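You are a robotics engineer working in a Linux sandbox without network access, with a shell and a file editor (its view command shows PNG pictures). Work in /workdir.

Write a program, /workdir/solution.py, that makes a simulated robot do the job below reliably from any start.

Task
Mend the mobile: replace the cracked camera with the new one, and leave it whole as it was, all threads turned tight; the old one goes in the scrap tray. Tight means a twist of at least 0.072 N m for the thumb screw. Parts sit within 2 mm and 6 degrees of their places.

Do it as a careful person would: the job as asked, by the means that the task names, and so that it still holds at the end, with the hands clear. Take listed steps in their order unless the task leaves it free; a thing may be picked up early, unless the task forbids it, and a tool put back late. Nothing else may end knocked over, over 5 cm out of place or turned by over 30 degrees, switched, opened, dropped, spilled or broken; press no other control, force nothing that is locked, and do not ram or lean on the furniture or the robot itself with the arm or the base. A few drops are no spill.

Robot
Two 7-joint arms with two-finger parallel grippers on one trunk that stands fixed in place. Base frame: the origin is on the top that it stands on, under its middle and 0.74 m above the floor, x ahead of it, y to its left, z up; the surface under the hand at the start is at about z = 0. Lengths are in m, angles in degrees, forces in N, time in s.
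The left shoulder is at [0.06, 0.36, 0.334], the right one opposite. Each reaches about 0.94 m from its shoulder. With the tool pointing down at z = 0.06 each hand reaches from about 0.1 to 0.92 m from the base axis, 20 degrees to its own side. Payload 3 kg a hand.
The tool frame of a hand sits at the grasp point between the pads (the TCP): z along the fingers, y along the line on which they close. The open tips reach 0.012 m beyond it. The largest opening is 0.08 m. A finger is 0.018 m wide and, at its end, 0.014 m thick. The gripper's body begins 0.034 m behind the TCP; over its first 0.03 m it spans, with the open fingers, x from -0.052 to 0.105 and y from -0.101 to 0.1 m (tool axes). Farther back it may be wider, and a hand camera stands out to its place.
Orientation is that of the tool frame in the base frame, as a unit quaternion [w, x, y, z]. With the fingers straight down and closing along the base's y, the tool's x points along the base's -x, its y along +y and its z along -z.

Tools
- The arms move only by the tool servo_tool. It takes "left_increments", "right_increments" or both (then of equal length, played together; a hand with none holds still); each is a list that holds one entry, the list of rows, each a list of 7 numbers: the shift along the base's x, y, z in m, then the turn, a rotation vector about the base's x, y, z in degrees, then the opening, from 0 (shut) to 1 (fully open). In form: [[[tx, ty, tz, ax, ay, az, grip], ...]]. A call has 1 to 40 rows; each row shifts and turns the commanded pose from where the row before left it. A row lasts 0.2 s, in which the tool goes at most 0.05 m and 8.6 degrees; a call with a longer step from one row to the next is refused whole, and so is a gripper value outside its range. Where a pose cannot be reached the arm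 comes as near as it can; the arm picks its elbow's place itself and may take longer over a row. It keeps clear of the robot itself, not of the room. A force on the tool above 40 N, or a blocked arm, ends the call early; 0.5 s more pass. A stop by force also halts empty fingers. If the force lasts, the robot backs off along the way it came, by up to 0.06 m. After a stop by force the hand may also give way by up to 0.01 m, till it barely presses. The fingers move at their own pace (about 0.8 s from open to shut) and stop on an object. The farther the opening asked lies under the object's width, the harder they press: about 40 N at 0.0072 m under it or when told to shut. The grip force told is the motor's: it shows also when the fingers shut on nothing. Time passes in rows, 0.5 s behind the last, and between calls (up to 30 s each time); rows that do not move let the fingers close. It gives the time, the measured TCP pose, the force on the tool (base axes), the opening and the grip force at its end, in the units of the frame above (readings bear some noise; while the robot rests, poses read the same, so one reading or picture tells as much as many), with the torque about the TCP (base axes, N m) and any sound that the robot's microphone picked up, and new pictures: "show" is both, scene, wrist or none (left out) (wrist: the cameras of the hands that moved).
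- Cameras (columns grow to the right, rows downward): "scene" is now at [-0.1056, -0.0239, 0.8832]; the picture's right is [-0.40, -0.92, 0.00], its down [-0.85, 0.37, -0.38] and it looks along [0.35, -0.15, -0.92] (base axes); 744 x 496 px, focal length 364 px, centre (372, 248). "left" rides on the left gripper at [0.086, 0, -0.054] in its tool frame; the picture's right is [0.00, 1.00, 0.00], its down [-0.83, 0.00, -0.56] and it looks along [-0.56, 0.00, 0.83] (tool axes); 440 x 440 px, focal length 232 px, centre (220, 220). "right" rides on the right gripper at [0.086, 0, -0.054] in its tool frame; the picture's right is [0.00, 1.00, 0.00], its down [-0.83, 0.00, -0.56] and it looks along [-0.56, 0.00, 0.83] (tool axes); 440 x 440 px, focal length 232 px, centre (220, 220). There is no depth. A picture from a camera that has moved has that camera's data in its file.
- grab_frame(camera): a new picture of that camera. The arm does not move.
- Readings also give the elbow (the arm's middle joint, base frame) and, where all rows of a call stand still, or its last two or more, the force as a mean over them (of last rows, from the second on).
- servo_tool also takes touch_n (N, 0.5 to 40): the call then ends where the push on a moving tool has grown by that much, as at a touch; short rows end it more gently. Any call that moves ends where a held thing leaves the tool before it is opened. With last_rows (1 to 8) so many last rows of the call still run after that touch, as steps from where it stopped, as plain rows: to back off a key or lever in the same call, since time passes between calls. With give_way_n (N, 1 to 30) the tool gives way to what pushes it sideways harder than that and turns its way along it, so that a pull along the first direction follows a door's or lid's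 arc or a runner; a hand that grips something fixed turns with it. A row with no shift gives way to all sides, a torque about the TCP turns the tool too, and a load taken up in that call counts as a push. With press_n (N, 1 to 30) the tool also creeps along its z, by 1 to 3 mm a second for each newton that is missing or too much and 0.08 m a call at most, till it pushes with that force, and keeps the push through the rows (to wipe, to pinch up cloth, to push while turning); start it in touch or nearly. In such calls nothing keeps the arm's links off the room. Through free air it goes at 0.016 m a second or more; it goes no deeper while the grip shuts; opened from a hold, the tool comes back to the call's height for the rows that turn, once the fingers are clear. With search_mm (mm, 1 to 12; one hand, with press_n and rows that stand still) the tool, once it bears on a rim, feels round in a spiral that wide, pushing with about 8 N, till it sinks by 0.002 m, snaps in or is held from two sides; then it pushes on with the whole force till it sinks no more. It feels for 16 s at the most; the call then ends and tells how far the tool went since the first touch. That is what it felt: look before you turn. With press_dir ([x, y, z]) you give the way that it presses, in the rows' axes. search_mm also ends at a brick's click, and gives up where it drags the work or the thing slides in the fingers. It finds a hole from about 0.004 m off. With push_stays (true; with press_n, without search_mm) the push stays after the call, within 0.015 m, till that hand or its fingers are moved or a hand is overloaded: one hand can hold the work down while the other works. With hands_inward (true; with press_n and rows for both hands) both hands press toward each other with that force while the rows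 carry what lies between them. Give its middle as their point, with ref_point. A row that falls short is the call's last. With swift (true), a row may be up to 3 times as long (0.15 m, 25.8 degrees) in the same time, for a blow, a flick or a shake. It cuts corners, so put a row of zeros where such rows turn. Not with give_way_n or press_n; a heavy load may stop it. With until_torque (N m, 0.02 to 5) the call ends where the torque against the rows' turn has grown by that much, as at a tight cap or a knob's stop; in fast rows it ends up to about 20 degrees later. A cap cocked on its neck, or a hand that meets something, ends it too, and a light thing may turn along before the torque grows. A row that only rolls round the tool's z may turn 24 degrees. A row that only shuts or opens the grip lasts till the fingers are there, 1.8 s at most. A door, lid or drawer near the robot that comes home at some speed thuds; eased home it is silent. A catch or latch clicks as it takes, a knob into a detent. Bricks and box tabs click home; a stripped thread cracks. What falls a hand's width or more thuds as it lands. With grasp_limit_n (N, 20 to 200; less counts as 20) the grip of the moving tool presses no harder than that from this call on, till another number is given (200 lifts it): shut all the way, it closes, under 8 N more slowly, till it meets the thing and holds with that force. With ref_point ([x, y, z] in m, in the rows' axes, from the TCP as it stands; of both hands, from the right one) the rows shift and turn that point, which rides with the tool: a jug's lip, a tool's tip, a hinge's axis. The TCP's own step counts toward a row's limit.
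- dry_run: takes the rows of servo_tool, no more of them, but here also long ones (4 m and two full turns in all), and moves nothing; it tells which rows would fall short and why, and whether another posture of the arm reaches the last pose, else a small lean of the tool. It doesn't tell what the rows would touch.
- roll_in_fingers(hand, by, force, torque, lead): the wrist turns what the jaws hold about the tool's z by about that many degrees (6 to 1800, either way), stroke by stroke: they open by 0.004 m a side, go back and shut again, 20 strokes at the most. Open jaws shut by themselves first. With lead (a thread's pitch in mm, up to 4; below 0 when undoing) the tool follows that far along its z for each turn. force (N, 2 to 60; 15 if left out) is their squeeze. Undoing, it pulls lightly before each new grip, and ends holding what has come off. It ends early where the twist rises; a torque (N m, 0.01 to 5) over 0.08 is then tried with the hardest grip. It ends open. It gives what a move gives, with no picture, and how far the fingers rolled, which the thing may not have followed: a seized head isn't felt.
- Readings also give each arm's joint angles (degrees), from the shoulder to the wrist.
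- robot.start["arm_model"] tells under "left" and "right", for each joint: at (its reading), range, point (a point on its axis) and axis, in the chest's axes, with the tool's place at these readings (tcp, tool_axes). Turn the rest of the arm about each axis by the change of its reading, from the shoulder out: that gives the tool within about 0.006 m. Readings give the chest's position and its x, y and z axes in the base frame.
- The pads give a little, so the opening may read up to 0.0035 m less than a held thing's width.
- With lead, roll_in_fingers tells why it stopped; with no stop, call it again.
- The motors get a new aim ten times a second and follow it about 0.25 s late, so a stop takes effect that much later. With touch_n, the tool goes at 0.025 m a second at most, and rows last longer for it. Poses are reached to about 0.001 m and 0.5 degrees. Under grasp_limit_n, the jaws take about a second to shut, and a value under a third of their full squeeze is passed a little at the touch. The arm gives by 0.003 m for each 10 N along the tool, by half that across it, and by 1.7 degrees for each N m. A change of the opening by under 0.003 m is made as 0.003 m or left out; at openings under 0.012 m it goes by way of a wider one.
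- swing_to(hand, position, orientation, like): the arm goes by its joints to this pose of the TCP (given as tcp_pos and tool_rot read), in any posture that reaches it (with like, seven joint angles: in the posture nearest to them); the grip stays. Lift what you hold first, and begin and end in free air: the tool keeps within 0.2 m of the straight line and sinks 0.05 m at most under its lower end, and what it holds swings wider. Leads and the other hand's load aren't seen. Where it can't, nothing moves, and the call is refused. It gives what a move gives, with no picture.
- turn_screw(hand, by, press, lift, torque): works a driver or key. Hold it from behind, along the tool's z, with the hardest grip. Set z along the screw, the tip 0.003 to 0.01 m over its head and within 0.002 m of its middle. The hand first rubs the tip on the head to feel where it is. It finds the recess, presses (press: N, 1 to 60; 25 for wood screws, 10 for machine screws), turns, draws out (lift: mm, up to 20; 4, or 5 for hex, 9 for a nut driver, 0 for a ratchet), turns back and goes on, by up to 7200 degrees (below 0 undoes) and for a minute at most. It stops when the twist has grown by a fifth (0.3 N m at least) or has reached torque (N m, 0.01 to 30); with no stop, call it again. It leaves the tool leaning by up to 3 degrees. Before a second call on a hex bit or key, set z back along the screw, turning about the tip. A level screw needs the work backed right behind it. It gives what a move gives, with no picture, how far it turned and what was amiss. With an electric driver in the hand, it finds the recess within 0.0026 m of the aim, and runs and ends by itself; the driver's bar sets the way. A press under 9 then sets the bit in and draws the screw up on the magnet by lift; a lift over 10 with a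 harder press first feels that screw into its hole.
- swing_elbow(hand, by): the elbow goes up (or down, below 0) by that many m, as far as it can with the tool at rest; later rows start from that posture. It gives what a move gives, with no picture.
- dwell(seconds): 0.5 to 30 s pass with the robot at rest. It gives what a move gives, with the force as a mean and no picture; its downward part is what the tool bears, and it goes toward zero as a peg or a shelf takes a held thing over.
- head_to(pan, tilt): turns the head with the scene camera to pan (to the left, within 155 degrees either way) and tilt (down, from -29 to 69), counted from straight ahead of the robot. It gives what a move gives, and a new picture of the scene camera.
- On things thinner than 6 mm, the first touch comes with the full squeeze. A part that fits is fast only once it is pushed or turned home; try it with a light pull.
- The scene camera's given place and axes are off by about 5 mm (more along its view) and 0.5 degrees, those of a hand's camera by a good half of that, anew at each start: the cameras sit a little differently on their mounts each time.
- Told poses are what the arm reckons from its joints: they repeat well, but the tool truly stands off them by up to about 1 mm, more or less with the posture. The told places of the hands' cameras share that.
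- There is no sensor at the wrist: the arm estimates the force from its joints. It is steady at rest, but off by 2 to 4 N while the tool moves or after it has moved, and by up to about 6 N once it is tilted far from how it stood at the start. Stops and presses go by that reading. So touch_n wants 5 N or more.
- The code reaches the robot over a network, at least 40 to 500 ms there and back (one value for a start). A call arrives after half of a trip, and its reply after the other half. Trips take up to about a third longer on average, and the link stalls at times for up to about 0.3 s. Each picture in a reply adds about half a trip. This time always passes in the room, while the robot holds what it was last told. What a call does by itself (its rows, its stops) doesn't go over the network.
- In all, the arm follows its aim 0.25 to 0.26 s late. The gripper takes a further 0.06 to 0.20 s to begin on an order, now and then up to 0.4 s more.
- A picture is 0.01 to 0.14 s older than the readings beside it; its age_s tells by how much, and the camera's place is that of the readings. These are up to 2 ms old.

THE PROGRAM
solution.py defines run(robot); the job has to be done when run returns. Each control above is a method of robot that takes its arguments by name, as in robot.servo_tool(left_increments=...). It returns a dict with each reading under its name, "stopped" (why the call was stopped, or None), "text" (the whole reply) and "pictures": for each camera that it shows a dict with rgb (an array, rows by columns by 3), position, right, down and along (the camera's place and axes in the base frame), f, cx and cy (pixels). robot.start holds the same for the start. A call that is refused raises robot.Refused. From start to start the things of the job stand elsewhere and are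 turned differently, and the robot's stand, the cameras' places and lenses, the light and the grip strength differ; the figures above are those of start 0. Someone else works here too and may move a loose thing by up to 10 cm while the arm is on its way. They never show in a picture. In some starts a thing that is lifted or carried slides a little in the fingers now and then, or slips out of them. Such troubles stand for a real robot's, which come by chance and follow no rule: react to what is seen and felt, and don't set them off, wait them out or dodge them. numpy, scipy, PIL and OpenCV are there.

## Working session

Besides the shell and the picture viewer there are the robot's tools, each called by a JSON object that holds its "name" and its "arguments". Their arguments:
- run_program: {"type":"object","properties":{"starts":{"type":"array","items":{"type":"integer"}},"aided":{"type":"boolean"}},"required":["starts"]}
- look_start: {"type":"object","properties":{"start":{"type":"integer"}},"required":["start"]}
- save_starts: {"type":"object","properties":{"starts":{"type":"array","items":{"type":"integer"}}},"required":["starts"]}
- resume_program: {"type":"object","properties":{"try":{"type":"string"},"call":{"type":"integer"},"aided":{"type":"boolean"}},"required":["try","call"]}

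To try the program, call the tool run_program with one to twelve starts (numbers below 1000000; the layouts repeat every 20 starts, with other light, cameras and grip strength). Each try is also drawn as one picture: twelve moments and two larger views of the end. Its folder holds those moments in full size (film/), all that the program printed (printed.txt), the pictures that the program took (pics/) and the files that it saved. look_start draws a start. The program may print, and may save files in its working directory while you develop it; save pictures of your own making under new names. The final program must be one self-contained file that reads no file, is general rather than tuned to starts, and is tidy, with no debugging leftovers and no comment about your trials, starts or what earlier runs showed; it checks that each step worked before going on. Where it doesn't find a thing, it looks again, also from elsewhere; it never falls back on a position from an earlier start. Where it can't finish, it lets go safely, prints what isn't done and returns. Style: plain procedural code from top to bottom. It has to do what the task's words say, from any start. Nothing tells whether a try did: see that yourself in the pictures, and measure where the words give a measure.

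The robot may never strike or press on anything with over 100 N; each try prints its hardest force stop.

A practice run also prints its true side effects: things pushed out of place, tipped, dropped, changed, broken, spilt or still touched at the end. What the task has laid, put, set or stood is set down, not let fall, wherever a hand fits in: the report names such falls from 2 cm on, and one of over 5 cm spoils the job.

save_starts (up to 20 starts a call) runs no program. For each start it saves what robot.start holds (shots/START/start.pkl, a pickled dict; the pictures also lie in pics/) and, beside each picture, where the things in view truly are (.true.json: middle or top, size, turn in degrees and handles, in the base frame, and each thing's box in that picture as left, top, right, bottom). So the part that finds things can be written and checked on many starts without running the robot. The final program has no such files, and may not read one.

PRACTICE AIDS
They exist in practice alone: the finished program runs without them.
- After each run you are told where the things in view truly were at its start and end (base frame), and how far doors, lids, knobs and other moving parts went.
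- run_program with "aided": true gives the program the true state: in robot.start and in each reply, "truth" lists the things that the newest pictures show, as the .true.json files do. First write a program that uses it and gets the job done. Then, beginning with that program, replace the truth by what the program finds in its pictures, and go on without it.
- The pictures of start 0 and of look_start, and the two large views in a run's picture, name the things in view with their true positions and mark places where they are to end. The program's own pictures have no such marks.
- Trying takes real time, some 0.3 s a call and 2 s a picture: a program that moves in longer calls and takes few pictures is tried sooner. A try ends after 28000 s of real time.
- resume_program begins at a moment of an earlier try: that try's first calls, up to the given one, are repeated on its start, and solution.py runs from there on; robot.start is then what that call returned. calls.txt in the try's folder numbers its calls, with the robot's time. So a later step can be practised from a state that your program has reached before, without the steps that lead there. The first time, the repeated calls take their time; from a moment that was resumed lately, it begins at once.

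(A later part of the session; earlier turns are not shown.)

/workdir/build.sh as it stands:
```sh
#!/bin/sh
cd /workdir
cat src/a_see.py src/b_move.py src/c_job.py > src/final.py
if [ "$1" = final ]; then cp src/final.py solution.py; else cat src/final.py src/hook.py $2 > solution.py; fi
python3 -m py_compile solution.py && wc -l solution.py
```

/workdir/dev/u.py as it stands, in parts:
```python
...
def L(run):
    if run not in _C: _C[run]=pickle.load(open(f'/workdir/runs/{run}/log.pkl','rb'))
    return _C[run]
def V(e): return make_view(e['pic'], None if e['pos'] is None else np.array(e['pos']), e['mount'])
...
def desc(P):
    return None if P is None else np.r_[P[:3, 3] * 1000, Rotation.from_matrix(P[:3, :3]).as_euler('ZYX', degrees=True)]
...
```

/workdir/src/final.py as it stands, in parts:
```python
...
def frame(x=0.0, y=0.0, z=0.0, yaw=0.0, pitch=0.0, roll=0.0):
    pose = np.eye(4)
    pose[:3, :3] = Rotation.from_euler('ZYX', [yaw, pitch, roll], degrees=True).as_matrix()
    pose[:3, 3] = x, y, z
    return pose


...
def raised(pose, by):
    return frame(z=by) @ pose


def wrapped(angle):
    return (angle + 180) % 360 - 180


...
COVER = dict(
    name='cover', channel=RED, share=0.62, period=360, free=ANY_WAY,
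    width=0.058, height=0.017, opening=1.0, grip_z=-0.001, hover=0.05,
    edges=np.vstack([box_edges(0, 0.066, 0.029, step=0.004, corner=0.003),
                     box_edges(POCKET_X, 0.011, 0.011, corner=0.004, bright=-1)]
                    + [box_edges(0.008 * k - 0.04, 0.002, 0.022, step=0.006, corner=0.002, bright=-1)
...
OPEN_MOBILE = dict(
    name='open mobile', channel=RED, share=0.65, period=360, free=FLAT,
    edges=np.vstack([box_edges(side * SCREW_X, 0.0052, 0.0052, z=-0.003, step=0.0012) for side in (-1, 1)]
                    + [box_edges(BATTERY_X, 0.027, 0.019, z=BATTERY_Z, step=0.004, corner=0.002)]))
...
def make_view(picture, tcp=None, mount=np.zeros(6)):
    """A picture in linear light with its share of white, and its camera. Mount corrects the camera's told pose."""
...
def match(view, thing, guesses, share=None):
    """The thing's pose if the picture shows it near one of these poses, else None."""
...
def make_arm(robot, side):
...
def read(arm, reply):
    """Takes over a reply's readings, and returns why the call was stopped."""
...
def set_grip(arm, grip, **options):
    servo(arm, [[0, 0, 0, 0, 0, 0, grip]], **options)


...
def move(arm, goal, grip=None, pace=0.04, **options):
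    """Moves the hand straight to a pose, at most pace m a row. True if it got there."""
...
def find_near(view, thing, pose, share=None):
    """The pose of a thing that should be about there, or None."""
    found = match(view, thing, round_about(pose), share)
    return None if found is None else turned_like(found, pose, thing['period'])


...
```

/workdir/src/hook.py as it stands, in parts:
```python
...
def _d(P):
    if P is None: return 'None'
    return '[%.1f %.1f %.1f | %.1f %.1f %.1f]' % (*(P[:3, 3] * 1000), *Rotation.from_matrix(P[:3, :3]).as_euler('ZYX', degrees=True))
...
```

View /workdir/dev/m.png

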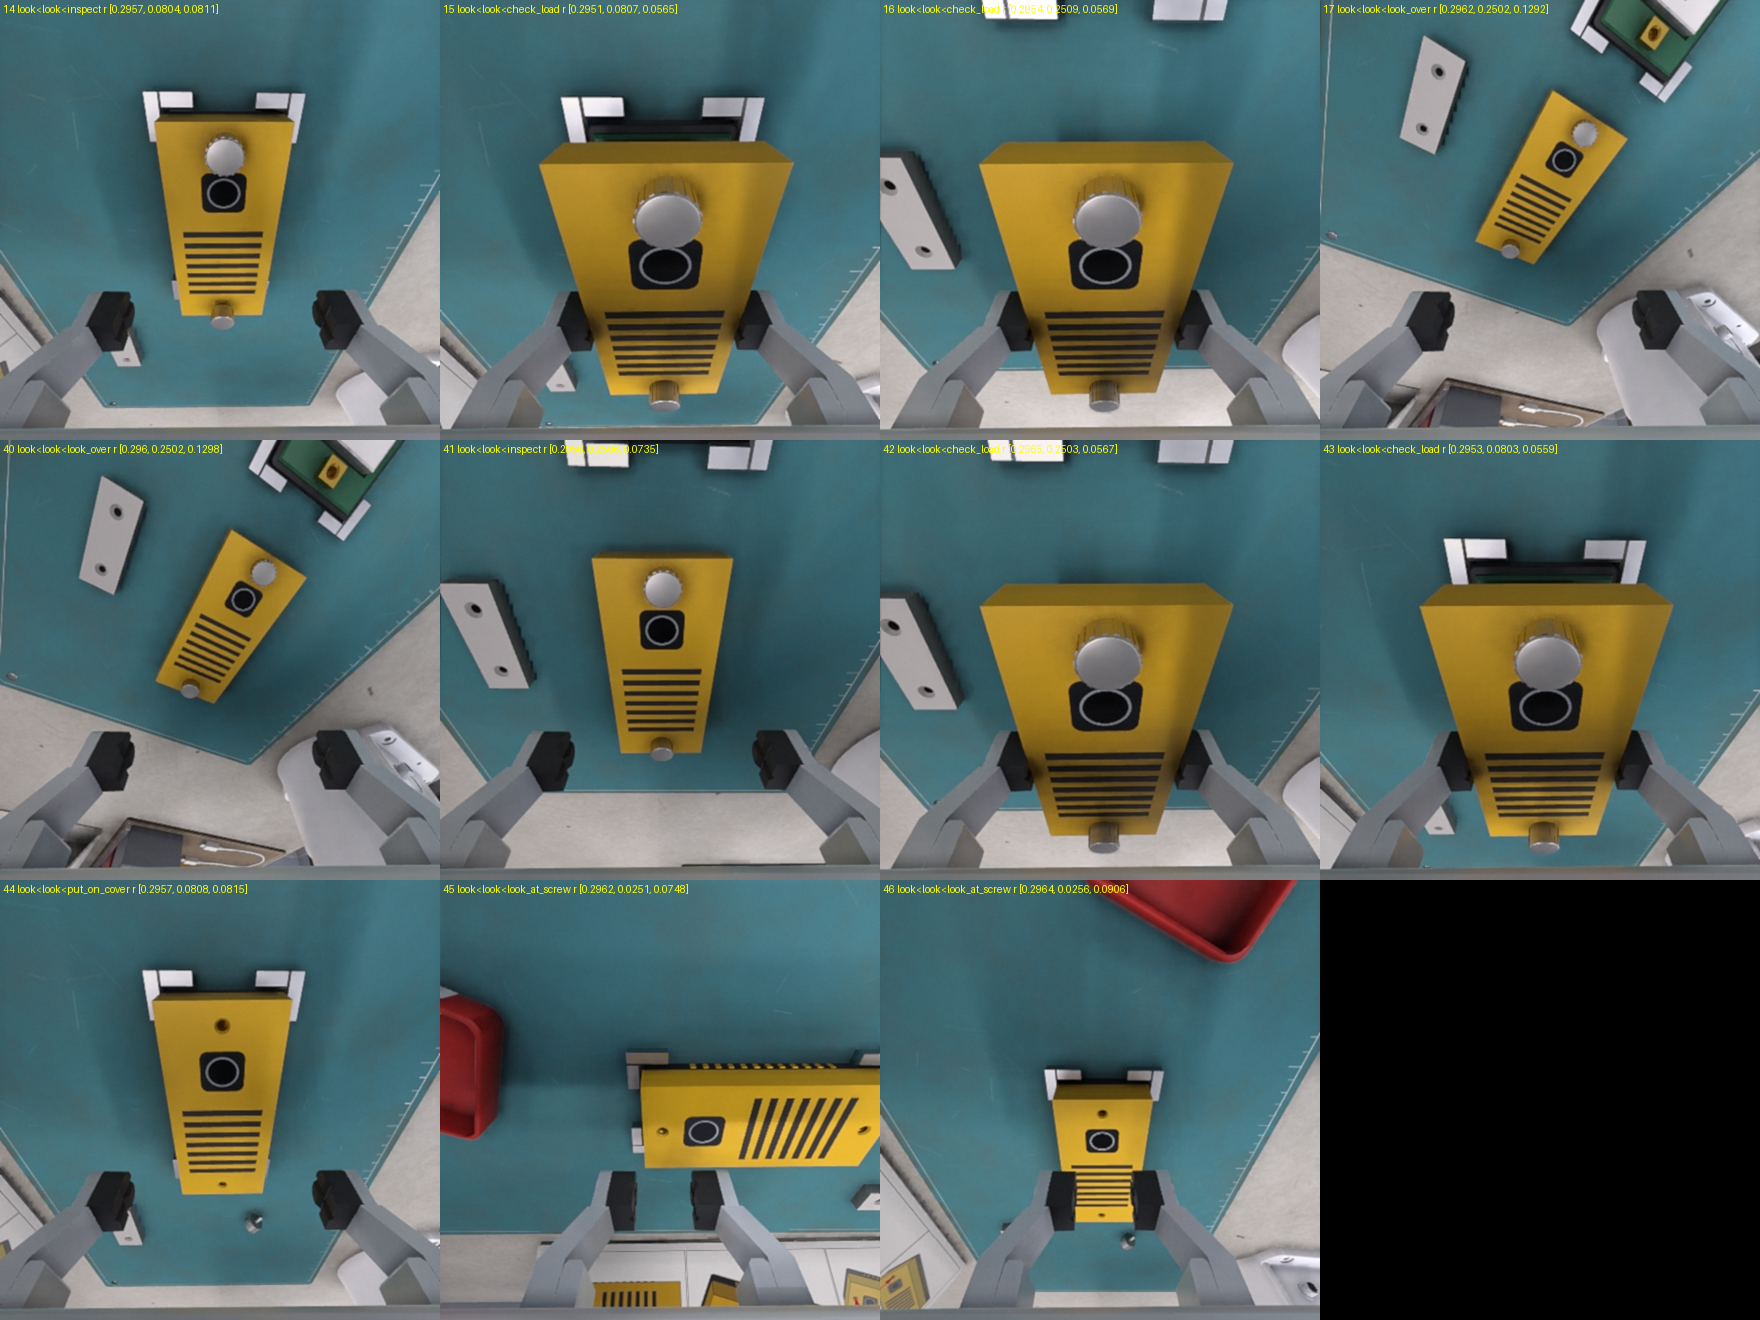

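```bash
cd /workdir; grep -E "#(21[5-9]|22[0-9]) " runs/020_start21/trace.txt | cut -c1-600; ls runs/020_start21 runs/020_start21/film; grep -n "22[3-7]" runs/020_start21/calls.txt | cut -c1-300 | tail -8; for r in 016_start29 016_start38; do grep -B2 -A2 "set_down<put_on_cover.*!!" runs/$r/trace.txt | cut -c1-200; done
```

```text
 381.4   #215 set_grip<take<put_on_cover r [0.2967, 0.2503, 0.0225] w 0.0574 F [0.6, 0.7, -1.0] J [66, 45, 2, 101, -3, 34, -20] 
 383.4   #216 move<take<put_on_cover r [0.2965, 0.2503, 0.0569] w 0.0574 F [1.1, -0.3, -0.2] J [66, 41, 3, 102, -3, 37, -20] 
 389.3   #220 move<carry<set_down r [0.2953, 0.0801, 0.0559] w 0.0574 F [0.5, 0.9, -0.6] J [60, 23, 2, 136, -2, 21, -27] 
 393.2   #224 move<set_down<put_on_cover r [0.2955, 0.0814, 0.0542] w 0.0574 F [1.2, 0.3, 0.4] J [59, 23, 2, 136, -2, 21, -28] 
 397.5   #225 move<set_down<put_on_cover r [0.2956, 0.081, 0.0316] w 0.0574 F [1.5, -0.4, -0.3] J [60, 27, 2, 135, -2, 18, -27] !! stopped in row 18 (right hand): the force on the tool changed by as much as was asked; the commanded pose now lies on the row's line, as far along as the tool got
 398.7   #226 set_grip<release<set_down r [0.2956, 0.0812, 0.0317] w 0.0795 F [0.4, 0.1, 0.5] J [60, 27, 2, 135, -2, 18, -27] 
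 400.2   #227 move<release<set_down r [0.2957, 0.0807, 0.0818] w 0.0795 F [0.5, 0.5, 0.9] J [59, 19, 3, 137, -2, 24, -27] 
runs/020_start21:
calls.txt
film
film.png
log.pkl
pics
printed.txt
solution.py
trace.txt

runs/020_start21/film:
00_0s.png
01_17s.png
02_36s.png
03_67s.png
04_91s.png
05_115s.png
06_137s.png
07_184s.png
08_232s.png
09_291s.png
10_344s.png
11_417s.png
100:100 223.5 s servo_tool
223:223 391.7 s grab_frame
224:224 393.2 s servo_tool
225:225 397.5 s servo_tool
226:226 398.7 s servo_tool
227:227 400.2 s servo_tool
 373.4 = check_load (True, '[-0.2 -0.0 1.6 | -180.0 0.1 0.1]')
 374.7   #202 move<set_down<put_on_cover r [0.2958, -0.0189, 0.0512] w 0.0575 F [1.3, -0.3, 1.5] J [52, 16, 2, 152, -3, 12, -34] 
 379.0   #203 move<set_down<put_on_cover r [0.2949, -0.0192, 0.0305] w 0.0575 F [1.4, 0.9, 1.9] J [54, 20, 1, 151, -4, 10, -32] !! stopped in row 17 (right hand): the force on the tool changed by as m
 380.3   #204 set_grip<release<set_down r [0.2949, -0.0192, 0.0304] w 0.08 F [1.2, 1.2, 0.7] J [54, 20, 1, 151, -4, 10, -32] 
 381.8   #205 move<release<set_down r [0.2948, -0.019, 0.0803] w 0.08 F [1.2, -1.0, 0.4] J [52, 10, 3, 153, -2, 17, -33] 
 492.8 = check_load (True, '[-0.0 -0.1 2.0 | 179.7 0.4 -0.1]')
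 494.0   #328 move<set_down<put_on_cover r [0.2952, 0.0304, 0.0505] w 0.0574 F [-1.2, -1.7, 2.3] J [48, 20, 9, 144, -11, 16, -23] 
 498.1   #329 move<set_down<put_on_cover r [0.2949, 0.0301, 0.0301] w 0.0574 F [0.0, -1.9, 1.0] J [50, 23, 7, 143, -13, 14, -22] !! stopped in row 17 (right hand): the force on the tool changed by as 
 499.2   #330 set_grip<release<set_down r [0.2949, 0.03, 0.03] w 0.08 F [0.1, -2.1, 0.7] J [50, 23, 7, 143, -13, 14, -22] 
 500.6   #331 move<release<set_down r [0.2949, 0.0298, 0.0803] w 0.08 F [-1.0, -0.9, 0.0] J [46, 15, 11, 145, -9, 21, -25] 
```

```bash
cd /workdir; ls src_v016; diff <(grep -n "" src_v016/b_move.py | sed -n '/def set_down/,/def release/p' | cut -d: -f2-) <(sed -n '/def set_down/,/def release/p' src/b_move.py); for r in runs/01[3-6]*; do echo $r; grep -h "put_on_cover\|do_up" $r/trace.txt 2>/dev/null| grep -v "   #" | cut -c1-170 | tail -6; done
```

```text
a_see.py
b_move.py
c_job.py
final.py
hook.py
7c7
<     move(arm, raised(hand, arm['pose'][2, 3] - hand[2, 3] - 0.004))
---
>     move(arm, raised(hand, arm['pose'][2, 3] - hand[2, 3] - 0.002))
runs/013_start0
runs/014_start20
runs/014_start21
runs/014_start23
runs/014_start28
runs/014_start31
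runs/014_start34
runs/015_start22
runs/015_start25
runs/015_start27
runs/015_start30
runs/016_start21
 442.1 v62 match camera_is_seated<seat_new_camera<put_on_cover new camera [295.0 46.0 28.0 | -89.2 0.0 0.0] 0.73 true [([0.295, 0.045], 0.032, 92.0, 17)]
 444.6 v63 spot seek<seat_new_camera<put_on_cover new camera [295.7 47.3 32.0 | 90.2 0.0 0.0] 0.65 true [([0.295, 0.045], 0.032, 92.0, 17)]
 447.5 v64 match look_inside<seat_new_camera<put_on_cover open mobile [295.2 77.2 32.0 | -90.5 0.0 0.0] 0.64 true [([0.295, 0.081], 0.029, -90.0, 0)]
 450.9 v65 find_near pick<seat_new_camera<put_on_cover new camera [295.4 47.3 29.5 | 91.3 14.0 0.3] 0.85 true [([0.295, 0.045], 0.032, 92.0, 17)]
 453.1 v66 find_near pick<seat_new_camera<put_on_cover new camera [295.4 46.8 30.1 | 91.4 14.0 0.1] 0.87 true [([0.295, 0.045], 0.032, 92.0, 17)]
 457.3 v67 find_near pick<seat_new_camera<put_on_cover new camera [295.4 46.6 29.8 | 91.3 14.0 0.1] 0.88 true [([0.295, 0.045], 0.032, 92.0, 17)]
runs/016_start25
 413.3 v57 spot seek<seat_new_camera<put_on_cover new camera None 0.50 true [([0.295, -0.045], 0.024, -25.0, 90)]
 418.5 v58 spot seek<seat_new_camera<put_on_cover new camera None 0.52 true [([0.295, -0.045], 0.024, -25.0, 90)]
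 428.1 v59 spot seek<seat_new_camera<put_on_cover new camera None 0.38 true [([0.295, -0.045], 0.024, -25.0, 90)]
 433.0 v60 spot seek<seat_new_camera<put_on_cover new camera None 0.40 true [([0.295, -0.045], 0.024, -25.0, 90)]
 442.1 v61 spot seek<seat_new_camera<put_on_cover new camera None 0.44 true [([0.295, -0.045], 0.024, -25.0, 90)]
 447.1 v62 spot seek<seat_new_camera<put_on_cover new camera None 0.73 true [([0.295, -0.045], 0.024, -25.0, 90)]
runs/016_start29
 369.3 v40 find_near check_load<pick<put_on_cover cover [295.4 149.5 57.1 | -89.3 0.2 -0.1] 0.84 true [([0.295, 0.15], 0.057, -89.0, 0)]
 383.0 v42 find_near put_on_cover cover [294.9 -19.5 31.9 | -89.4 -0.0 -0.1] 0.96 true [([0.295, -0.019], 0.032, -89.0, 0)]
 387.8 v43 find_near look_at_screw<do_up_screws cover [294.8 -19.5 32.2 | -89.4 0.1 0.0] 0.93 true [([0.295, -0.019], 0.032, -89.0, 0)]
 471.7 v44 find_near look_at_screw<do_up_screws cover [295.1 -19.6 32.2 | -90.5 0.1 -0.1] 0.93 true [([0.295, -0.019], 0.032, -91.0, 0)]
 474.8 v45 find_near look_at_screw<do_up_screws cover [295.2 -19.5 31.9 | -90.5 0.1 -0.0] 0.92 true [([0.295, -0.019], 0.032, -91.0, 0)]
 557.7 v46 find_near look_at_screw<do_up_screws cover [295.1 -19.5 31.8 | -90.5 0.2 -0.0] 0.91 true [([0.295, -0.019], 0.032, -91.0, 0)]
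runs/016_start38
 488.9 v69 find_near check_load<pick<put_on_cover cover [295.2 200.3 57.5 | -89.7 0.2 0.1] 0.76 true [([0.295, 0.2], 0.057, -90.0, 0)]
 501.8 v71 find_near put_on_cover cover [294.0 30.5 32.0 | -89.9 0.1 -0.0] 0.96 true [([0.294, 0.03], 0.032, -90.0, 0)]
 506.4 v72 find_near look_at_screw<do_up_screws cover [293.6 30.4 32.1 | -89.8 0.0 0.1] 0.91 true [([0.294, 0.03], 0.032, -90.0, 0)]
 598.4 v73 find_near look_at_screw<do_up_screws cover [294.7 29.8 32.2 | -90.6 0.0 0.1] 0.93 true [([0.295, 0.03], 0.032, -91.0, 0)]
 601.4 v74 find_near look_at_screw<do_up_screws cover [294.5 30.1 32.0 | -90.5 0.1 0.1] 0.93 true [([0.295, 0.03], 0.032, -91.0, 0)]
 688.9 v75 find_near look_at_screw<do_up_screws cover [294.5 31.0 31.9 | -90.3 0.1 0.1] 0.91 true [([0.295, 0.031], 0.032, -90.0, 0)]
```

```bash
cd /workdir; cat dev/x_slide.py | head -40; cat > dev/t9.py <<'E'
exec(open('/workdir/dev/u.py').read())
l=L('020_start21')
m=frame(.2947,.0810,.032,-88.9)
m=match(V(l[39]),OPEN_MOBILE,[m]); print(desc(m))
e=l[43]
p=find_near(V(e),COVER,e['H']@e['in_hand'],share=0.55)
ih=np.linalg.inv(e['H'])@p; print(desc(ih))
open('/workdir/dev/state21.py','w').write('MOBILE=np.array(%r)\nIN_HAND=np.array(%r)\nMOUNT=np.array(%r)\n'%(m.tolist(),ih.tolist(),e['mount'].tolist()))
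E
python3 dev/t9.py; sed -n 218,226p runs/020_start21/calls.txt
cat > dev/x_body.py <<'E'

def _tr(arm, tag):
    r = arm['robot'].grab_frame(camera='right')
    make_view(r['pictures']['right'], arm['pose'][:3, 3], MOUNT)
    print(tag, _d(arm['pose']), [(t['name'][:6], t['centre'], t['foot_top_z'], t['tilt']) for t in r['truth'] if t['name'] in ('thumb screw', 'yellow back cover')])
def _run(robot):
    robot.start = robot.dwell(seconds=0.5) if 'right_tool_rot' not in robot.start else robot.start
    arm = make_arm(robot, 'right'); arm.update(grip=0, mount=MOUNT, load=COVER, in_hand=IN_HAND)
    hand = MOBILE @ np.linalg.inv(arm['in_hand'])
    move(arm, raised(hand, arm['pose'][2, 3] - hand[2, 3] - 0.002))
    move(arm, raised(hand, -0.008), pace=0.0015, touch_n=7)
    _tr(arm, 'down')
    set_grip(arm, 1.0)
    _tr(arm, 'open')
    move(arm, arm['pose'] @ frame(z=0.05), pace=0.015)
    _tr(arm, 'up')
E
cat dev/state21.py dev/x_body.py > dev/x.py; ./build.sh hook dev/x.py
```

```text
# ======== experiment: carry the new camera about and log where it truly sits
def _tp(truth, name):
    t = [t for t in truth if t['name'] == name][0]
    return frame(t['centre'][0], t['centre'][1], t['foot_top_z'][1], t['yaw'])
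def _run(robot):
    job = dict(robot=robot, left=make_arm(robot, 'left'), right=make_arm(robot, 'right'))
    for arm in (job['left'], job['right']): rise_to(arm, 0.36)
    for arm in (job['left'], job['right']): park(arm)
    truth = robot.head_to(pan=0, tilt=66)['truth'] + robot.start['truth']
    job['mobile'] = job['cover'] = level(_tp(truth, 'yellow back cover'), COVER_Z)
    t = [t for t in truth if t['name'] == 'scrap'][0]
    job['scrap tray'] = frame(*t['top'], t['yaw'])
    job['new camera'] = home = _tp(truth, 'new camera')
    job['back'] = job['mobile'][0, 3] + 0.19
    arm = arm_for(job, home)
    def rel(tag):
        look(arm)
        t = [t for t in _S['truth'] if t['name'] == 'new camera']
        if t: print('%6.1f' % _S['t'], tag, np.round(1000 * placed(np.linalg.inv(arm['pose']), t[0]['centre']), 1), 'tilt', t[0]['tilt'], 'w', arm['width'], 'world', t[0]['centre'])
        return t[0] if t else None
    for rnd in range(3):
        pose = job['new camera']
        grip = best_grip(job, arm, NEW_CAMERA, pose)
        travel(job, arm, pose @ grip @ frame(z=0.035), 0.36)
        t = rel('hover')
        if t is None or t['tilt'] > 5 or t['foot_top_z'][1] > 0.021: return
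        pose = _tp(_S['truth'], 'new camera'); grip = best_grip(job, arm, NEW_CAMERA, pose)
        travel(job, arm, pose @ grip @ frame(z=0.035), 0.36)
        move(arm, pose @ grip, pace=0.006)
        set_grip(arm, 0, grasp_limit_n=30)
        down = arm['pose']
        move(arm, raised(down, 0.034), pace=0.005)
        rel('lifted')
        up = arm['pose']
        far = frame(*(job['mobile'][:2, 3] - up[:2, 3]) * 0.6) @ up
        for k, goal in enumerate((far, up, far, up)):
            move(arm, goal, pace=0.02)
            rel('carried')
[295.38  80.93  32.   -89.53   0.     0.  ]
[  -0.04    0.07    0.71 -179.92    0.14    0.22]
218 385.7 s dwell
219 385.8 s grab_frame
220 389.3 s servo_tool
221 390.4 s dwell
222 391.5 s dwell
223 391.7 s grab_frame
224 393.2 s servo_tool
225 397.5 s servo_tool
226 398.7 s servo_tool
1061 solution.py
```

{"name": "resume_program", "arguments": {"try": "020_start21", "call": 223, "aided": true}}

```text
start 21: the program ran to its end; ended at 400 s after 7 calls; force stops 0; side effects: none; picture: runs/021_start21/film.png
truly, at the start (base frame, m): new camera middle [0.162, -0.102, 0.013], turned -5.0 degrees; yellow back cover middle [0.295, 0.08, 0.023], turned -90.0 degrees; scrap top [0.254, -0.112, 0.01], turned -114.0 degrees; rugged mobile leaflet middle [0.578, 0.106, 0.133], turned -89.0 degrees; scrap tray middle [0.254, -0.112, 0.017], turned -114.0 degrees; teal work mat middle [0.31, 0.08, 0.008], turned -90.0 degrees; rugged mobile middle [0.295, 0.08, 0.018], turned -90.0 degrees
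truly, at the end (base frame, m): yellow back cover middle [0.295, 0.081, 0.024], turned -89.0 degrees; thumb screw middle [0.295, 0.136, 0.037], turned 105.0 degrees; thumb screw middle [0.295, 0.025, 0.037], turned 97.0 degrees; cracked camera middle [0.253, -0.113, 0.017], turned -24.0 degrees; scrap top [0.254, -0.112, 0.01], turned -113.0 degrees; rugged mobile middle [0.295, 0.081, 0.018], turned -90.0 degrees; teal work mat middle [0.31, 0.08, 0.008], turned -90.0 degrees; scrap tray middle [0.254, -0.112, 0.017], turned -113.0 degrees; rugged mobile leaflet middle [0.578, 0.106, 0.133], turned -89.0 degrees
down [295.7 81.2 31.8 | 90.5 -0.2 0.5] [('yellow', [0.295, 0.081, 0.024], [0.015, 0.032], 0), ('thumb ', [0.295, 0.136, 0.037], [0.028, 0.045], 0), ('thumb ', [0.295, 0.025, 0.037], [0.028, 0.045], 0)]
open [295.7 81.3 31.7 | 90.5 -0.2 0.5] [('yellow', [0.295, 0.081, 0.024], [0.015, 0.032], 0), ('thumb ', [0.295, 0.136, 0.037], [0.028, 0.045], 0), ('thumb ', [0.295, 0.025, 0.037], [0.028, 0.045], 0)]
up [296.0 80.5 81.8 | 90.5 -0.2 0.5] [('yellow', [0.295, 0.081, 0.024], [0.015, 0.032], 0), ('thumb ', [0.295, 0.136, 0.037], [0.028, 0.045], 0), ('thumb ', [0.295, 0.025, 0.037], [0.028, 0.045], 0)]
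```

```bash
cd /workdir; cat > dev/x_body.py <<'E'

def _tr(arm, tag):
    r = arm['robot'].grab_frame(camera='right')
    make_view(r['pictures']['right'], arm['pose'][:3, 3], MOUNT)
    print(tag, _d(arm['pose']), [(t['name'][:6], t['centre'], t['foot_top_z'], t['tilt']) for t in r['truth'] if t['name'] in ('thumb screw', 'yellow back cover')])
def _run(robot):
    print(robot.start['text'])
    arm = make_arm(robot, 'right'); arm.update(grip=0, mount=MOUNT, load=COVER, in_hand=IN_HAND)
    _tr(arm, 'down')
    set_grip(arm, 1.0)
    _tr(arm, 'open')
    move(arm, arm['pose'] @ frame(z=0.05), pace=0.015)
    _tr(arm, 'up')
E
cat dev/state21.py dev/x_body.py > dev/x.py; ./build.sh hook dev/x.py
```

```text
1058 solution.py
```

{"name": "resume_program", "arguments": {"try": "020_start21", "call": 225, "aided": true}}

```text
start 21: the program ran to its end; ended at 401 s after 5 calls; force stops 0; side effects: none; picture: runs/022_start21/film.png
truly, at the start (base frame, m): new camera middle [0.162, -0.102, 0.013], turned -5.0 degrees; yellow back cover middle [0.295, 0.08, 0.023], turned -90.0 degrees; scrap top [0.254, -0.112, 0.01], turned -114.0 degrees; rugged mobile leaflet middle [0.578, 0.106, 0.133], turned -89.0 degrees; scrap tray middle [0.254, -0.112, 0.017], turned -114.0 degrees; teal work mat middle [0.31, 0.08, 0.008], turned -90.0 degrees; rugged mobile middle [0.295, 0.08, 0.018], turned -90.0 degrees
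truly, at the end (base frame, m): yellow back cover middle [0.295, 0.081, 0.024], turned -89.0 degrees; thumb screw middle [0.261, 0.22, 0.013], turned 147.0 degrees; cracked camera middle [0.253, -0.113, 0.017], turned -24.0 degrees; scrap top [0.254, -0.112, 0.01], turned -113.0 degrees; rugged mobile middle [0.295, 0.081, 0.018], turned -90.0 degrees; teal work mat middle [0.31, 0.08, 0.008], turned -90.0 degrees; scrap tray middle [0.254, -0.112, 0.017], turned -113.0 degrees; rugged mobile leaflet middle [0.578, 0.106, 0.133], turned -89.0 degrees
time_s: 397.5
left_tcp_pos: [0.4198, 0.4799, 0.4499]
left_tool_rot: [0.002, 0.003, 1.0, 0.002]
left_ft_force: [0.4, 0.4, 0.1]
left_moment: [-0.05, 0.04, -0.15]
left_gripper_width: 0.0286
left_finger_force: 0.1
left_joint angles: [-19.7, -32.8, 1.1, 133.1, 0.5, 79.5, -19.2]
left_elbow: [-0.0349, 0.3239, 0.6441]
right_tcp_pos: [0.2957, 0.0809, 0.0316]
right_tool_rot: [0.003, 0.709, -0.705, 0.001]
right_ft_force: [1.5, -0.4, -0.3]
right_moment: [0.05, 0.18, -0.1]
right_gripper_width: 0.0574
right_finger_force: 27.6
right_joint angles: [59.9, 26.8, 1.7, 135.2, -2.2, 18.4, -26.8]
right_elbow: [0.1661, -0.1718, 0.5791]
right joints allow a turn about the tool's z of: [190.0, -220.0]
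chest position: [0.0002, 0.0001, 0.3341]
chest axes: [[1.0, 0.0, 0.0], [0.0, 1.0, 0.0], [0.0, 0.0, 1.0]]
head pan, tilt: [0.0, 66.1]
stopped in row 18 (right hand): the force on the tool changed by as much as was asked; the commanded pose now lies on the row's line, as far along as the tool got
down [295.7 80.9 31.6 | 90.3 0.3 0.2] [('yellow', [0.295, 0.081, 0.024], [0.015, 0.033], 0), ('thumb ', [0.26, 0.22, 0.014], [0.005, 0.022], 90)]
open [295.7 80.8 31.6 | 90.3 -0.2 0.2] [('yellow', [0.295, 0.081, 0.024], [0.015, 0.032], 0), ('thumb ', [0.261, 0.22, 0.013], [0.005, 0.022], 90)]
up [295.6 80.4 81.8 | 90.3 -0.2 0.2] [('yellow', [0.295, 0.081, 0.024], [0.015, 0.032], 0), ('thumb ', [0.261, 0.22, 0.013], [0.005, 0.022], 90)]
```

```bash
cd /workdir; cat > dev/x_body.py <<'E'

def _tr(arm, tag):
    r = arm['robot'].grab_frame(camera='right')
    make_view(r['pictures']['right'], arm['pose'][:3, 3], MOUNT)
    print(tag, _d(arm['pose']), [(t['name'][:6], t['centre'], t['foot_top_z'], t['tilt']) for t in r['truth'] if t['name'] in ('thumb screw', 'yellow back cover')])
_servo = servo
def servo(arm, rows, **o):
    print(np.array(rows)[:, :6].tolist())
    return _servo(arm, rows, **o)
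def _run(robot):
    arm = make_arm(robot, 'right'); arm.update(grip=0, mount=MOUNT, load=COVER, in_hand=IN_HAND)
    print(_d(arm['pose']))
    hand = MOBILE @ np.linalg.inv(arm['in_hand'])
    move(arm, raised(hand, -0.008), pace=0.0015, touch_n=7)
    _tr(arm, 'down')
E
cat dev/state21.py dev/x_body.py > dev/x.py; ./build.sh hook dev/x.py
```

```text
1060 solution.py
```

{"name": "resume_program", "arguments": {"try": "020_start21", "call": 224, "aided": true}}

```text
start 21: the program ran to its end; ended at 398 s after 2 calls; force stops 0; side effects: rp cover is still touched; picture: runs/023_start21/film.png
truly, at the start (base frame, m): new camera middle [0.162, -0.102, 0.013], turned -5.0 degrees; yellow back cover middle [0.295, 0.08, 0.023], turned -90.0 degrees; scrap top [0.254, -0.112, 0.01], turned -114.0 degrees; rugged mobile leaflet middle [0.578, 0.106, 0.133], turned -89.0 degrees; scrap tray middle [0.254, -0.112, 0.017], turned -114.0 degrees; teal work mat middle [0.31, 0.08, 0.008], turned -90.0 degrees; rugged mobile middle [0.295, 0.08, 0.018], turned -90.0 degrees
truly, at the end (base frame, m): yellow back cover middle [0.295, 0.081, 0.024], turned -89.0 degrees; thumb screw middle [0.297, 0.125, 0.04], turned -166.0 degrees; thumb screw middle [0.296, 0.025, 0.037], turned 95.0 degrees; cracked camera middle [0.253, -0.113, 0.017], turned -24.0 degrees; scrap top [0.254, -0.112, 0.01], turned -113.0 degrees; rugged mobile middle [0.295, 0.081, 0.018], turned -90.0 degrees; teal work mat middle [0.31, 0.08, 0.008], turned -90.0 degrees; scrap tray middle [0.254, -0.112, 0.017], turned -113.0 degrees; rugged mobile leaflet middle [0.578, 0.106, 0.133], turned -89.0 degrees
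[295.6 81.3 54.5 | 90.5 0.2 0.5]
[[-0.0, -0.0, -0.0015, 0.0, -0.0, -0.0], [-0.0, -0.0, -0.0015, 0.0, -0.0, -0.0], [-0.0, -0.0, -0.0015, 0.0, -0.0, -0.0], [-0.0, -0.0001, -0.0014, 0.0, -0.0, -0.0], [-0.0, 0.0, -0.0015, 0.0, -0.1, -0.0], [-0.0, 0.0, -0.0015, 0.0, 0.0, -0.0], [-0.0, -0.0, -0.0015, 0.0, 0.0, -0.0], [-0.0001, -0.0, -0.0015, 0.0, 0.0, -0.0], [0.0, -0.0, -0.0015, 0.0, -0.0, -0.0], [0.0, -0.0001, -0.0015, 0.0, -0.0, -0.0], [0.0, 0.0, -0.0015, 0.0, -0.0, -0.1], [0.0, 0.0, -0.0014, 0.0, -0.0, 0.0], [0.0, -0.0, -0.0015, 0.0, -0.1, 0.0], [0.0, -0.0, -0.0015, 0.0, 0.0, 0.0], [-0.0, -0.0, -0.0015, 0.0, 0.0, 0.0], [-0.0, -0.0001, -0.0015, 0.0, 0.0, 0.0], [-0.0, 0.0, -0.0015, 0.0, -0.0, 0.0], [-0.0, 0.0, -0.0015, 0.0, -0.0, 0.0], [-0.0, -0.0, -0.0014, 0.0, -0.0, 0.0], [-0.0, -0.0, -0.0015, 0.0, -0.0, 0.0], [-0.0, -0.0, -0.0015, 0.0, -0.1, 0.0]]
down [295.8 81.2 31.5 | 90.4 -0.0 0.3] [('yellow', [0.295, 0.081, 0.024], [0.015, 0.032], 0), ('thumb ', [0.297, 0.125, 0.04], [0.031, 0.049], 90), ('thumb ', [0.296, 0.025, 0.037], [0.028, 0.045], 0)]
```

```bash
cd /workdir; cat > dev/x_body.py <<'E'

def _tr(arm, tag):
    r = arm['robot'].grab_frame(camera='right')
    make_view(r['pictures']['right'], arm['pose'][:3, 3], MOUNT)
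    print(tag, _d(arm['pose']), r['right_ft_force'], r['right_moment'], [(t['centre'], t['foot_top_z'][1], t['yaw'], t['tilt']) for t in r['truth'] if t['name'] in ('thumb screw', 'yellow back cover')])
def _run(robot):
    arm = make_arm(robot, 'right'); arm.update(grip=0, mount=MOUNT, load=COVER, in_hand=IN_HAND)
    servo(arm, [[0, 0, -0.0015, 0, 0, 0, 0]] * 6)
    _tr(arm, 'a')
    for k in range(14):
        servo(arm, [[0, 0, -0.001, 0, 0, 0, 0]])
        _tr(arm, k)
E
cat dev/state21.py dev/x_body.py > dev/x.py; ./build.sh hook dev/x.py
```

```text
1057 solution.py
```

{"name": "resume_program", "arguments": {"try": "020_start21", "call": 224, "aided": true}}

```text
start 21: the program ran to its end; ended at 395 s after 2 calls; force stops 0; side effects: rp cover is still touched; picture: runs/024_start21/film.png
truly, at the start (base frame, m): new camera middle [0.162, -0.102, 0.013], turned -5.0 degrees; yellow back cover middle [0.295, 0.08, 0.023], turned -90.0 degrees; scrap top [0.254, -0.112, 0.01], turned -114.0 degrees; rugged mobile leaflet middle [0.578, 0.106, 0.133], turned -89.0 degrees; scrap tray middle [0.254, -0.112, 0.017], turned -114.0 degrees; teal work mat middle [0.31, 0.08, 0.008], turned -90.0 degrees; rugged mobile middle [0.295, 0.08, 0.018], turned -90.0 degrees
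truly, at the end (base frame, m): yellow back cover middle [0.295, 0.081, 0.038], turned -89.0 degrees; thumb screw middle [0.295, 0.137, 0.046], turned 105.0 degrees; thumb screw middle [0.296, 0.026, 0.047], turned 97.0 degrees; cracked camera middle [0.253, -0.113, 0.017], turned -24.0 degrees; scrap top [0.254, -0.112, 0.01], turned -113.0 degrees; rugged mobile middle [0.295, 0.081, 0.018], turned -90.0 degrees; teal work mat middle [0.31, 0.08, 0.008], turned -90.0 degrees; scrap tray middle [0.254, -0.112, 0.017], turned -113.0 degrees; rugged mobile leaflet middle [0.578, 0.106, 0.133], turned -89.0 degrees
Traceback (most recent call last):
  File "solution.py", line 1038, in run
    _run(_Proxy(robot))
    ~~~~^^^^^^^^^^^^^^^
  File "solution.py", line 1054, in _run
    _tr(arm, 'a')
    ~~~^^^^^^^^^^
  File "solution.py", line 1050, in _tr
    print(tag, _d(arm['pose']), r['right_ft_force'], r['right_moment'], [(t['centre'], t['foot_top_z'][1], t['yaw'], t['tilt']) for t in r['truth'] if t['name'] in ('thumb screw', 'yellow back cover')])
                                ~^^^^^^^^^^^^^^^^^^
KeyError: 'right_ft_force'
```

```bash
cd /workdir; cat > dev/x_body.py <<'E'

def _tr(arm, tag):
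    r = arm['robot'].grab_frame(camera='right')
    make_view(r['pictures']['right'], arm['pose'][:3, 3], MOUNT)
    print(tag, _d(arm['pose']), [(t['centre'], t['foot_top_z'][1], t['yaw'], t['tilt']) for t in r['truth'] if t['name'] in ('thumb screw', 'yellow back cover')])
def _run(robot):
    arm = make_arm(robot, 'right'); arm.update(grip=0, mount=MOUNT, load=COVER, in_hand=IN_HAND)
    servo(arm, [[0, 0, -0.0015, 0, 0, 0, 0]] * 6)
    _tr(arm, 'a')
    for k in range(14):
        servo(arm, [[0, 0, -0.001, 0, 0, 0, 0]])
        _tr(arm, k)
E
cat dev/state21.py dev/x_body.py > dev/x.py; ./build.sh hook dev/x.py
```

```text
1057 solution.py
```

{"name": "resume_program", "arguments": {"try": "020_start21", "call": 224, "aided": true}}

```text
start 21: the program ran to its end; ended at 410 s after 30 calls; force stops 0; side effects: rp cover is still touched; picture: runs/025_start21/film.png
truly, at the start (base frame, m): new camera middle [0.162, -0.102, 0.013], turned -5.0 degrees; yellow back cover middle [0.295, 0.08, 0.023], turned -90.0 degrees; scrap top [0.254, -0.112, 0.01], turned -114.0 degrees; rugged mobile leaflet middle [0.578, 0.106, 0.133], turned -89.0 degrees; scrap tray middle [0.254, -0.112, 0.017], turned -114.0 degrees; teal work mat middle [0.31, 0.08, 0.008], turned -90.0 degrees; rugged mobile middle [0.295, 0.08, 0.018], turned -90.0 degrees
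truly, at the end (base frame, m): yellow back cover middle [0.295, 0.081, 0.024], turned -89.0 degrees; thumb screw middle [0.295, 0.136, 0.037], turned 122.0 degrees; thumb screw middle [0.296, 0.025, 0.037], turned 82.0 degrees; cracked camera middle [0.253, -0.113, 0.017], turned -24.0 degrees; scrap top [0.254, -0.112, 0.01], turned -113.0 degrees; rugged mobile middle [0.295, 0.081, 0.018], turned -90.0 degrees; teal work mat middle [0.31, 0.08, 0.008], turned -90.0 degrees; scrap tray middle [0.254, -0.112, 0.017], turned -113.0 degrees; rugged mobile leaflet middle [0.578, 0.106, 0.133], turned -89.0 degrees
a [295.6 81.5 45.5 | 90.5 0.3 0.5] [([0.295, 0.081, 0.038], 0.047, -89.0, 1), ([0.295, 0.137, 0.046], 0.055, 105.0, 1), ([0.296, 0.026, 0.047], 0.056, 97.0, 0)]
0 [295.8 81.6 44.0 | 90.5 0.3 0.5] [([0.295, 0.081, 0.036], 0.045, -89.0, 1), ([0.295, 0.137, 0.045], 0.053, 105.0, 1), ([0.296, 0.026, 0.046], 0.054, 97.0, 0)]
1 [295.8 81.5 42.8 | 90.5 0.3 0.5] [([0.295, 0.081, 0.035], 0.044, -89.0, 0), ([0.295, 0.137, 0.044], 0.052, 105.0, 1), ([0.296, 0.026, 0.044], 0.053, 97.0, 0)]
2 [295.7 81.5 41.7 | 90.5 0.2 0.5] [([0.295, 0.081, 0.034], 0.043, -89.0, 0), ([0.295, 0.137, 0.043], 0.051, 105.0, 1), ([0.296, 0.026, 0.043], 0.052, 97.0, 0)]
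3 [295.7 81.4 41.8 | 90.5 0.3 0.5] [([0.295, 0.081, 0.034], 0.043, -89.0, 0), ([0.295, 0.137, 0.043], 0.051, 105.0, 1), ([0.296, 0.026, 0.043], 0.052, 97.0, 0)]
4 [295.7 81.5 40.5 | 90.5 0.2 0.5] [([0.295, 0.081, 0.033], 0.042, -89.0, 0), ([0.295, 0.137, 0.041], 0.05, 105.0, 1), ([0.296, 0.026, 0.042], 0.051, 97.0, 0)]
5 [295.6 81.4 39.6 | 90.5 0.2 0.5] [([0.295, 0.081, 0.032], 0.041, -89.0, 0), ([0.295, 0.137, 0.04], 0.049, 105.0, 1), ([0.296, 0.026, 0.041], 0.05, 97.0, 0)]
6 [295.7 81.6 38.2 | 90.5 0.3 0.5] [([0.295, 0.081, 0.03], 0.04, -89.0, 0), ([0.295, 0.137, 0.039], 0.048, 105.0, 1), ([0.296, 0.026, 0.04], 0.048, 97.0, 0)]
7 [295.7 81.2 36.8 | 90.5 0.3 0.5] [([0.295, 0.081, 0.029], 0.038, -89.0, 1), ([0.295, 0.136, 0.038], 0.046, 122.0, 0), ([0.296, 0.025, 0.038], 0.047, 82.0, 1)]
8 [295.7 80.9 35.4 | 90.5 -0.1 0.6] [([0.295, 0.081, 0.028], 0.037, -89.0, 0), ([0.295, 0.136, 0.037], 0.045, 122.0, 0), ([0.295, 0.025, 0.037], 0.045, 82.0, 0)]
9 [295.8 80.9 35.1 | 90.5 -0.1 0.6] [([0.295, 0.081, 0.028], 0.036, -89.0, 0), ([0.295, 0.136, 0.037], 0.045, 122.0, 0), ([0.295, 0.025, 0.037], 0.045, 82.0, 0)]
10 [296.0 81.1 34.1 | 90.5 -0.2 0.6] [([0.295, 0.081, 0.026], 0.035, -89.0, 0), ([0.295, 0.136, 0.037], 0.045, 122.0, 0), ([0.295, 0.025, 0.037], 0.045, 82.0, 0)]
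11 [295.8 80.7 32.9 | 90.5 -0.1 0.6] [([0.295, 0.081, 0.025], 0.034, -89.0, 0), ([0.295, 0.136, 0.037], 0.045, 122.0, 0), ([0.295, 0.025, 0.037], 0.045, 82.0, 0)]
12 [295.6 81.1 32.4 | 90.4 -0.1 0.6] [([0.295, 0.081, 0.024], 0.033, -89.0, 0), ([0.295, 0.136, 0.037], 0.045, 122.0, 0), ([0.295, 0.025, 0.037], 0.045, 82.0, 0)]
13 [295.7 80.8 31.2 | 90.5 -0.1 0.4] [([0.295, 0.081, 0.024], 0.032, -89.0, 0), ([0.295, 0.136, 0.037], 0.045, 122.0, 0), ([0.296, 0.025, 0.037], 0.045, 82.0, 0)]
```

```bash
cd /workdir; cut -c1-200 runs/025_start21/trace.txt
```

```text
 395.0   #1  r [0.2956, 0.0815, 0.0455] w 0.0574 F [1.7, -0.1, -0.3] J [59, 25, 2, 136, -2, 20, -28] 
 396.1   #3  r [0.2958, 0.0816, 0.044] w 0.0574 F [1.1, -0.2, 0.7] J [59, 25, 2, 136, -2, 20, -28] 
 397.1   #5  r [0.2958, 0.0815, 0.0428] w 0.0574 F [1.2, -1.1, -0.8] J [59, 25, 2, 136, -2, 20, -28] 
 398.2   #7  r [0.2957, 0.0815, 0.0417] w 0.0574 F [-0.1, -1.4, -0.1] J [59, 25, 2, 135, -2, 20, -28] 
 399.2   #9  r [0.2957, 0.0814, 0.0418] w 0.0574 F [0.0, -1.4, -0.3] J [59, 25, 2, 136, -2, 20, -28] 
 400.3   #11  r [0.2957, 0.0815, 0.0405] w 0.0574 F [0.7, -0.5, 1.0] J [59, 26, 2, 135, -2, 20, -28] 
 401.3   #13  r [0.2956, 0.0814, 0.0396] w 0.0574 F [0.5, 0.2, -0.2] J [59, 26, 2, 135, -2, 20, -28] 
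 402.4   #15  r [0.2957, 0.0816, 0.0382] w 0.0574 F [2.2, 0.1, -0.1] J [59, 26, 2, 135, -2, 19, -28] 
 403.4   #17  r [0.2957, 0.0812, 0.0368] w 0.0574 F [1.3, -0.4, -1.5] J [59, 26, 2, 135, -2, 19, -28] 
 404.4   #19  r [0.2957, 0.0809, 0.0354] w 0.0574 F [1.0, 1.7, -1.5] J [59, 26, 2, 136, -2, 18, -28] 
 405.5   #21  r [0.2958, 0.0809, 0.0351] w 0.0574 F [0.8, 1.7, 0.1] J [59, 26, 2, 136, -2, 18, -28] 
 406.5   #23  r [0.296, 0.0811, 0.0341] w 0.0574 F [1.8, 0.3, 0.3] J [59, 26, 2, 135, -2, 18, -28] 
 407.6   #25  r [0.2958, 0.0807, 0.0329] w 0.0574 F [0.2, 0.2, 0.8] J [59, 27, 2, 135, -2, 18, -28] 
 408.6   #27  r [0.2956, 0.0811, 0.0324] w 0.0574 F [1.1, 0.0, -0.9] J [59, 27, 2, 135, -2, 18, -28] 
 409.6   #29  r [0.2957, 0.0808, 0.0312] w 0.0574 F [0.9, -0.1, 0.4] J [59, 27, 2, 135, -2, 18, -28] 
```

```bash
cd /workdir; cat > dev/x_body.py <<'E'

def _screws(arm):
    r = arm['robot'].grab_frame(camera='right')
    s = sorted([t for t in r['truth'] if t['name'] == 'thumb screw'], key=lambda t: t['centre'][1])
    return [(round(t['centre'][0] * 1000), round(t['centre'][1] * 1000), round(t['foot_top_z'][1] * 1000), t['yaw'], t['tilt']) for t in s]
def _run(robot):
    arm = make_arm(robot, 'right'); arm.update(grip=0, mount=MOUNT, load=COVER, in_hand=IN_HAND)
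    base = frame(0.2957, 0.0809, 0, 90.45, -0.1, 0.3)
    last = _screws(arm)
    for dx, dy in [(0, 0)] * 6 + [(0, -.3), (0, .3), (.3, 0), (-.3, 0)] * 2 + [(0, -.6), (0, .6), (.6, 0), (-.6, 0)] * 2 + [(0, -1), (0, 1), (1, 0), (-1, 0)] * 2:
        goal = frame(dx / 1000, dy / 1000) @ base
        move(arm, raised(goal, 0.044), pace=0.003)
        move(arm, raised(goal, 0.042), pace=0.003)
        before = arm['pose']
        move(arm, raised(goal, 0.033), pace=0.0015, touch_n=7)
        now = _screws(arm)
        print(dx, dy, _d(before), _d(arm['pose']), now, [round(wrapped(a[3] - b[3])) for a, b in zip(now, last)])
        last = now
        if not [s for s in now if s[4] < 30]: break
        move(arm, raised(arm['pose'], 0.009), pace=0.003)
E
cat dev/state21.py dev/x_body.py > dev/x.py; ./build.sh hook dev/x.py
```

```text
1065 solution.py
```

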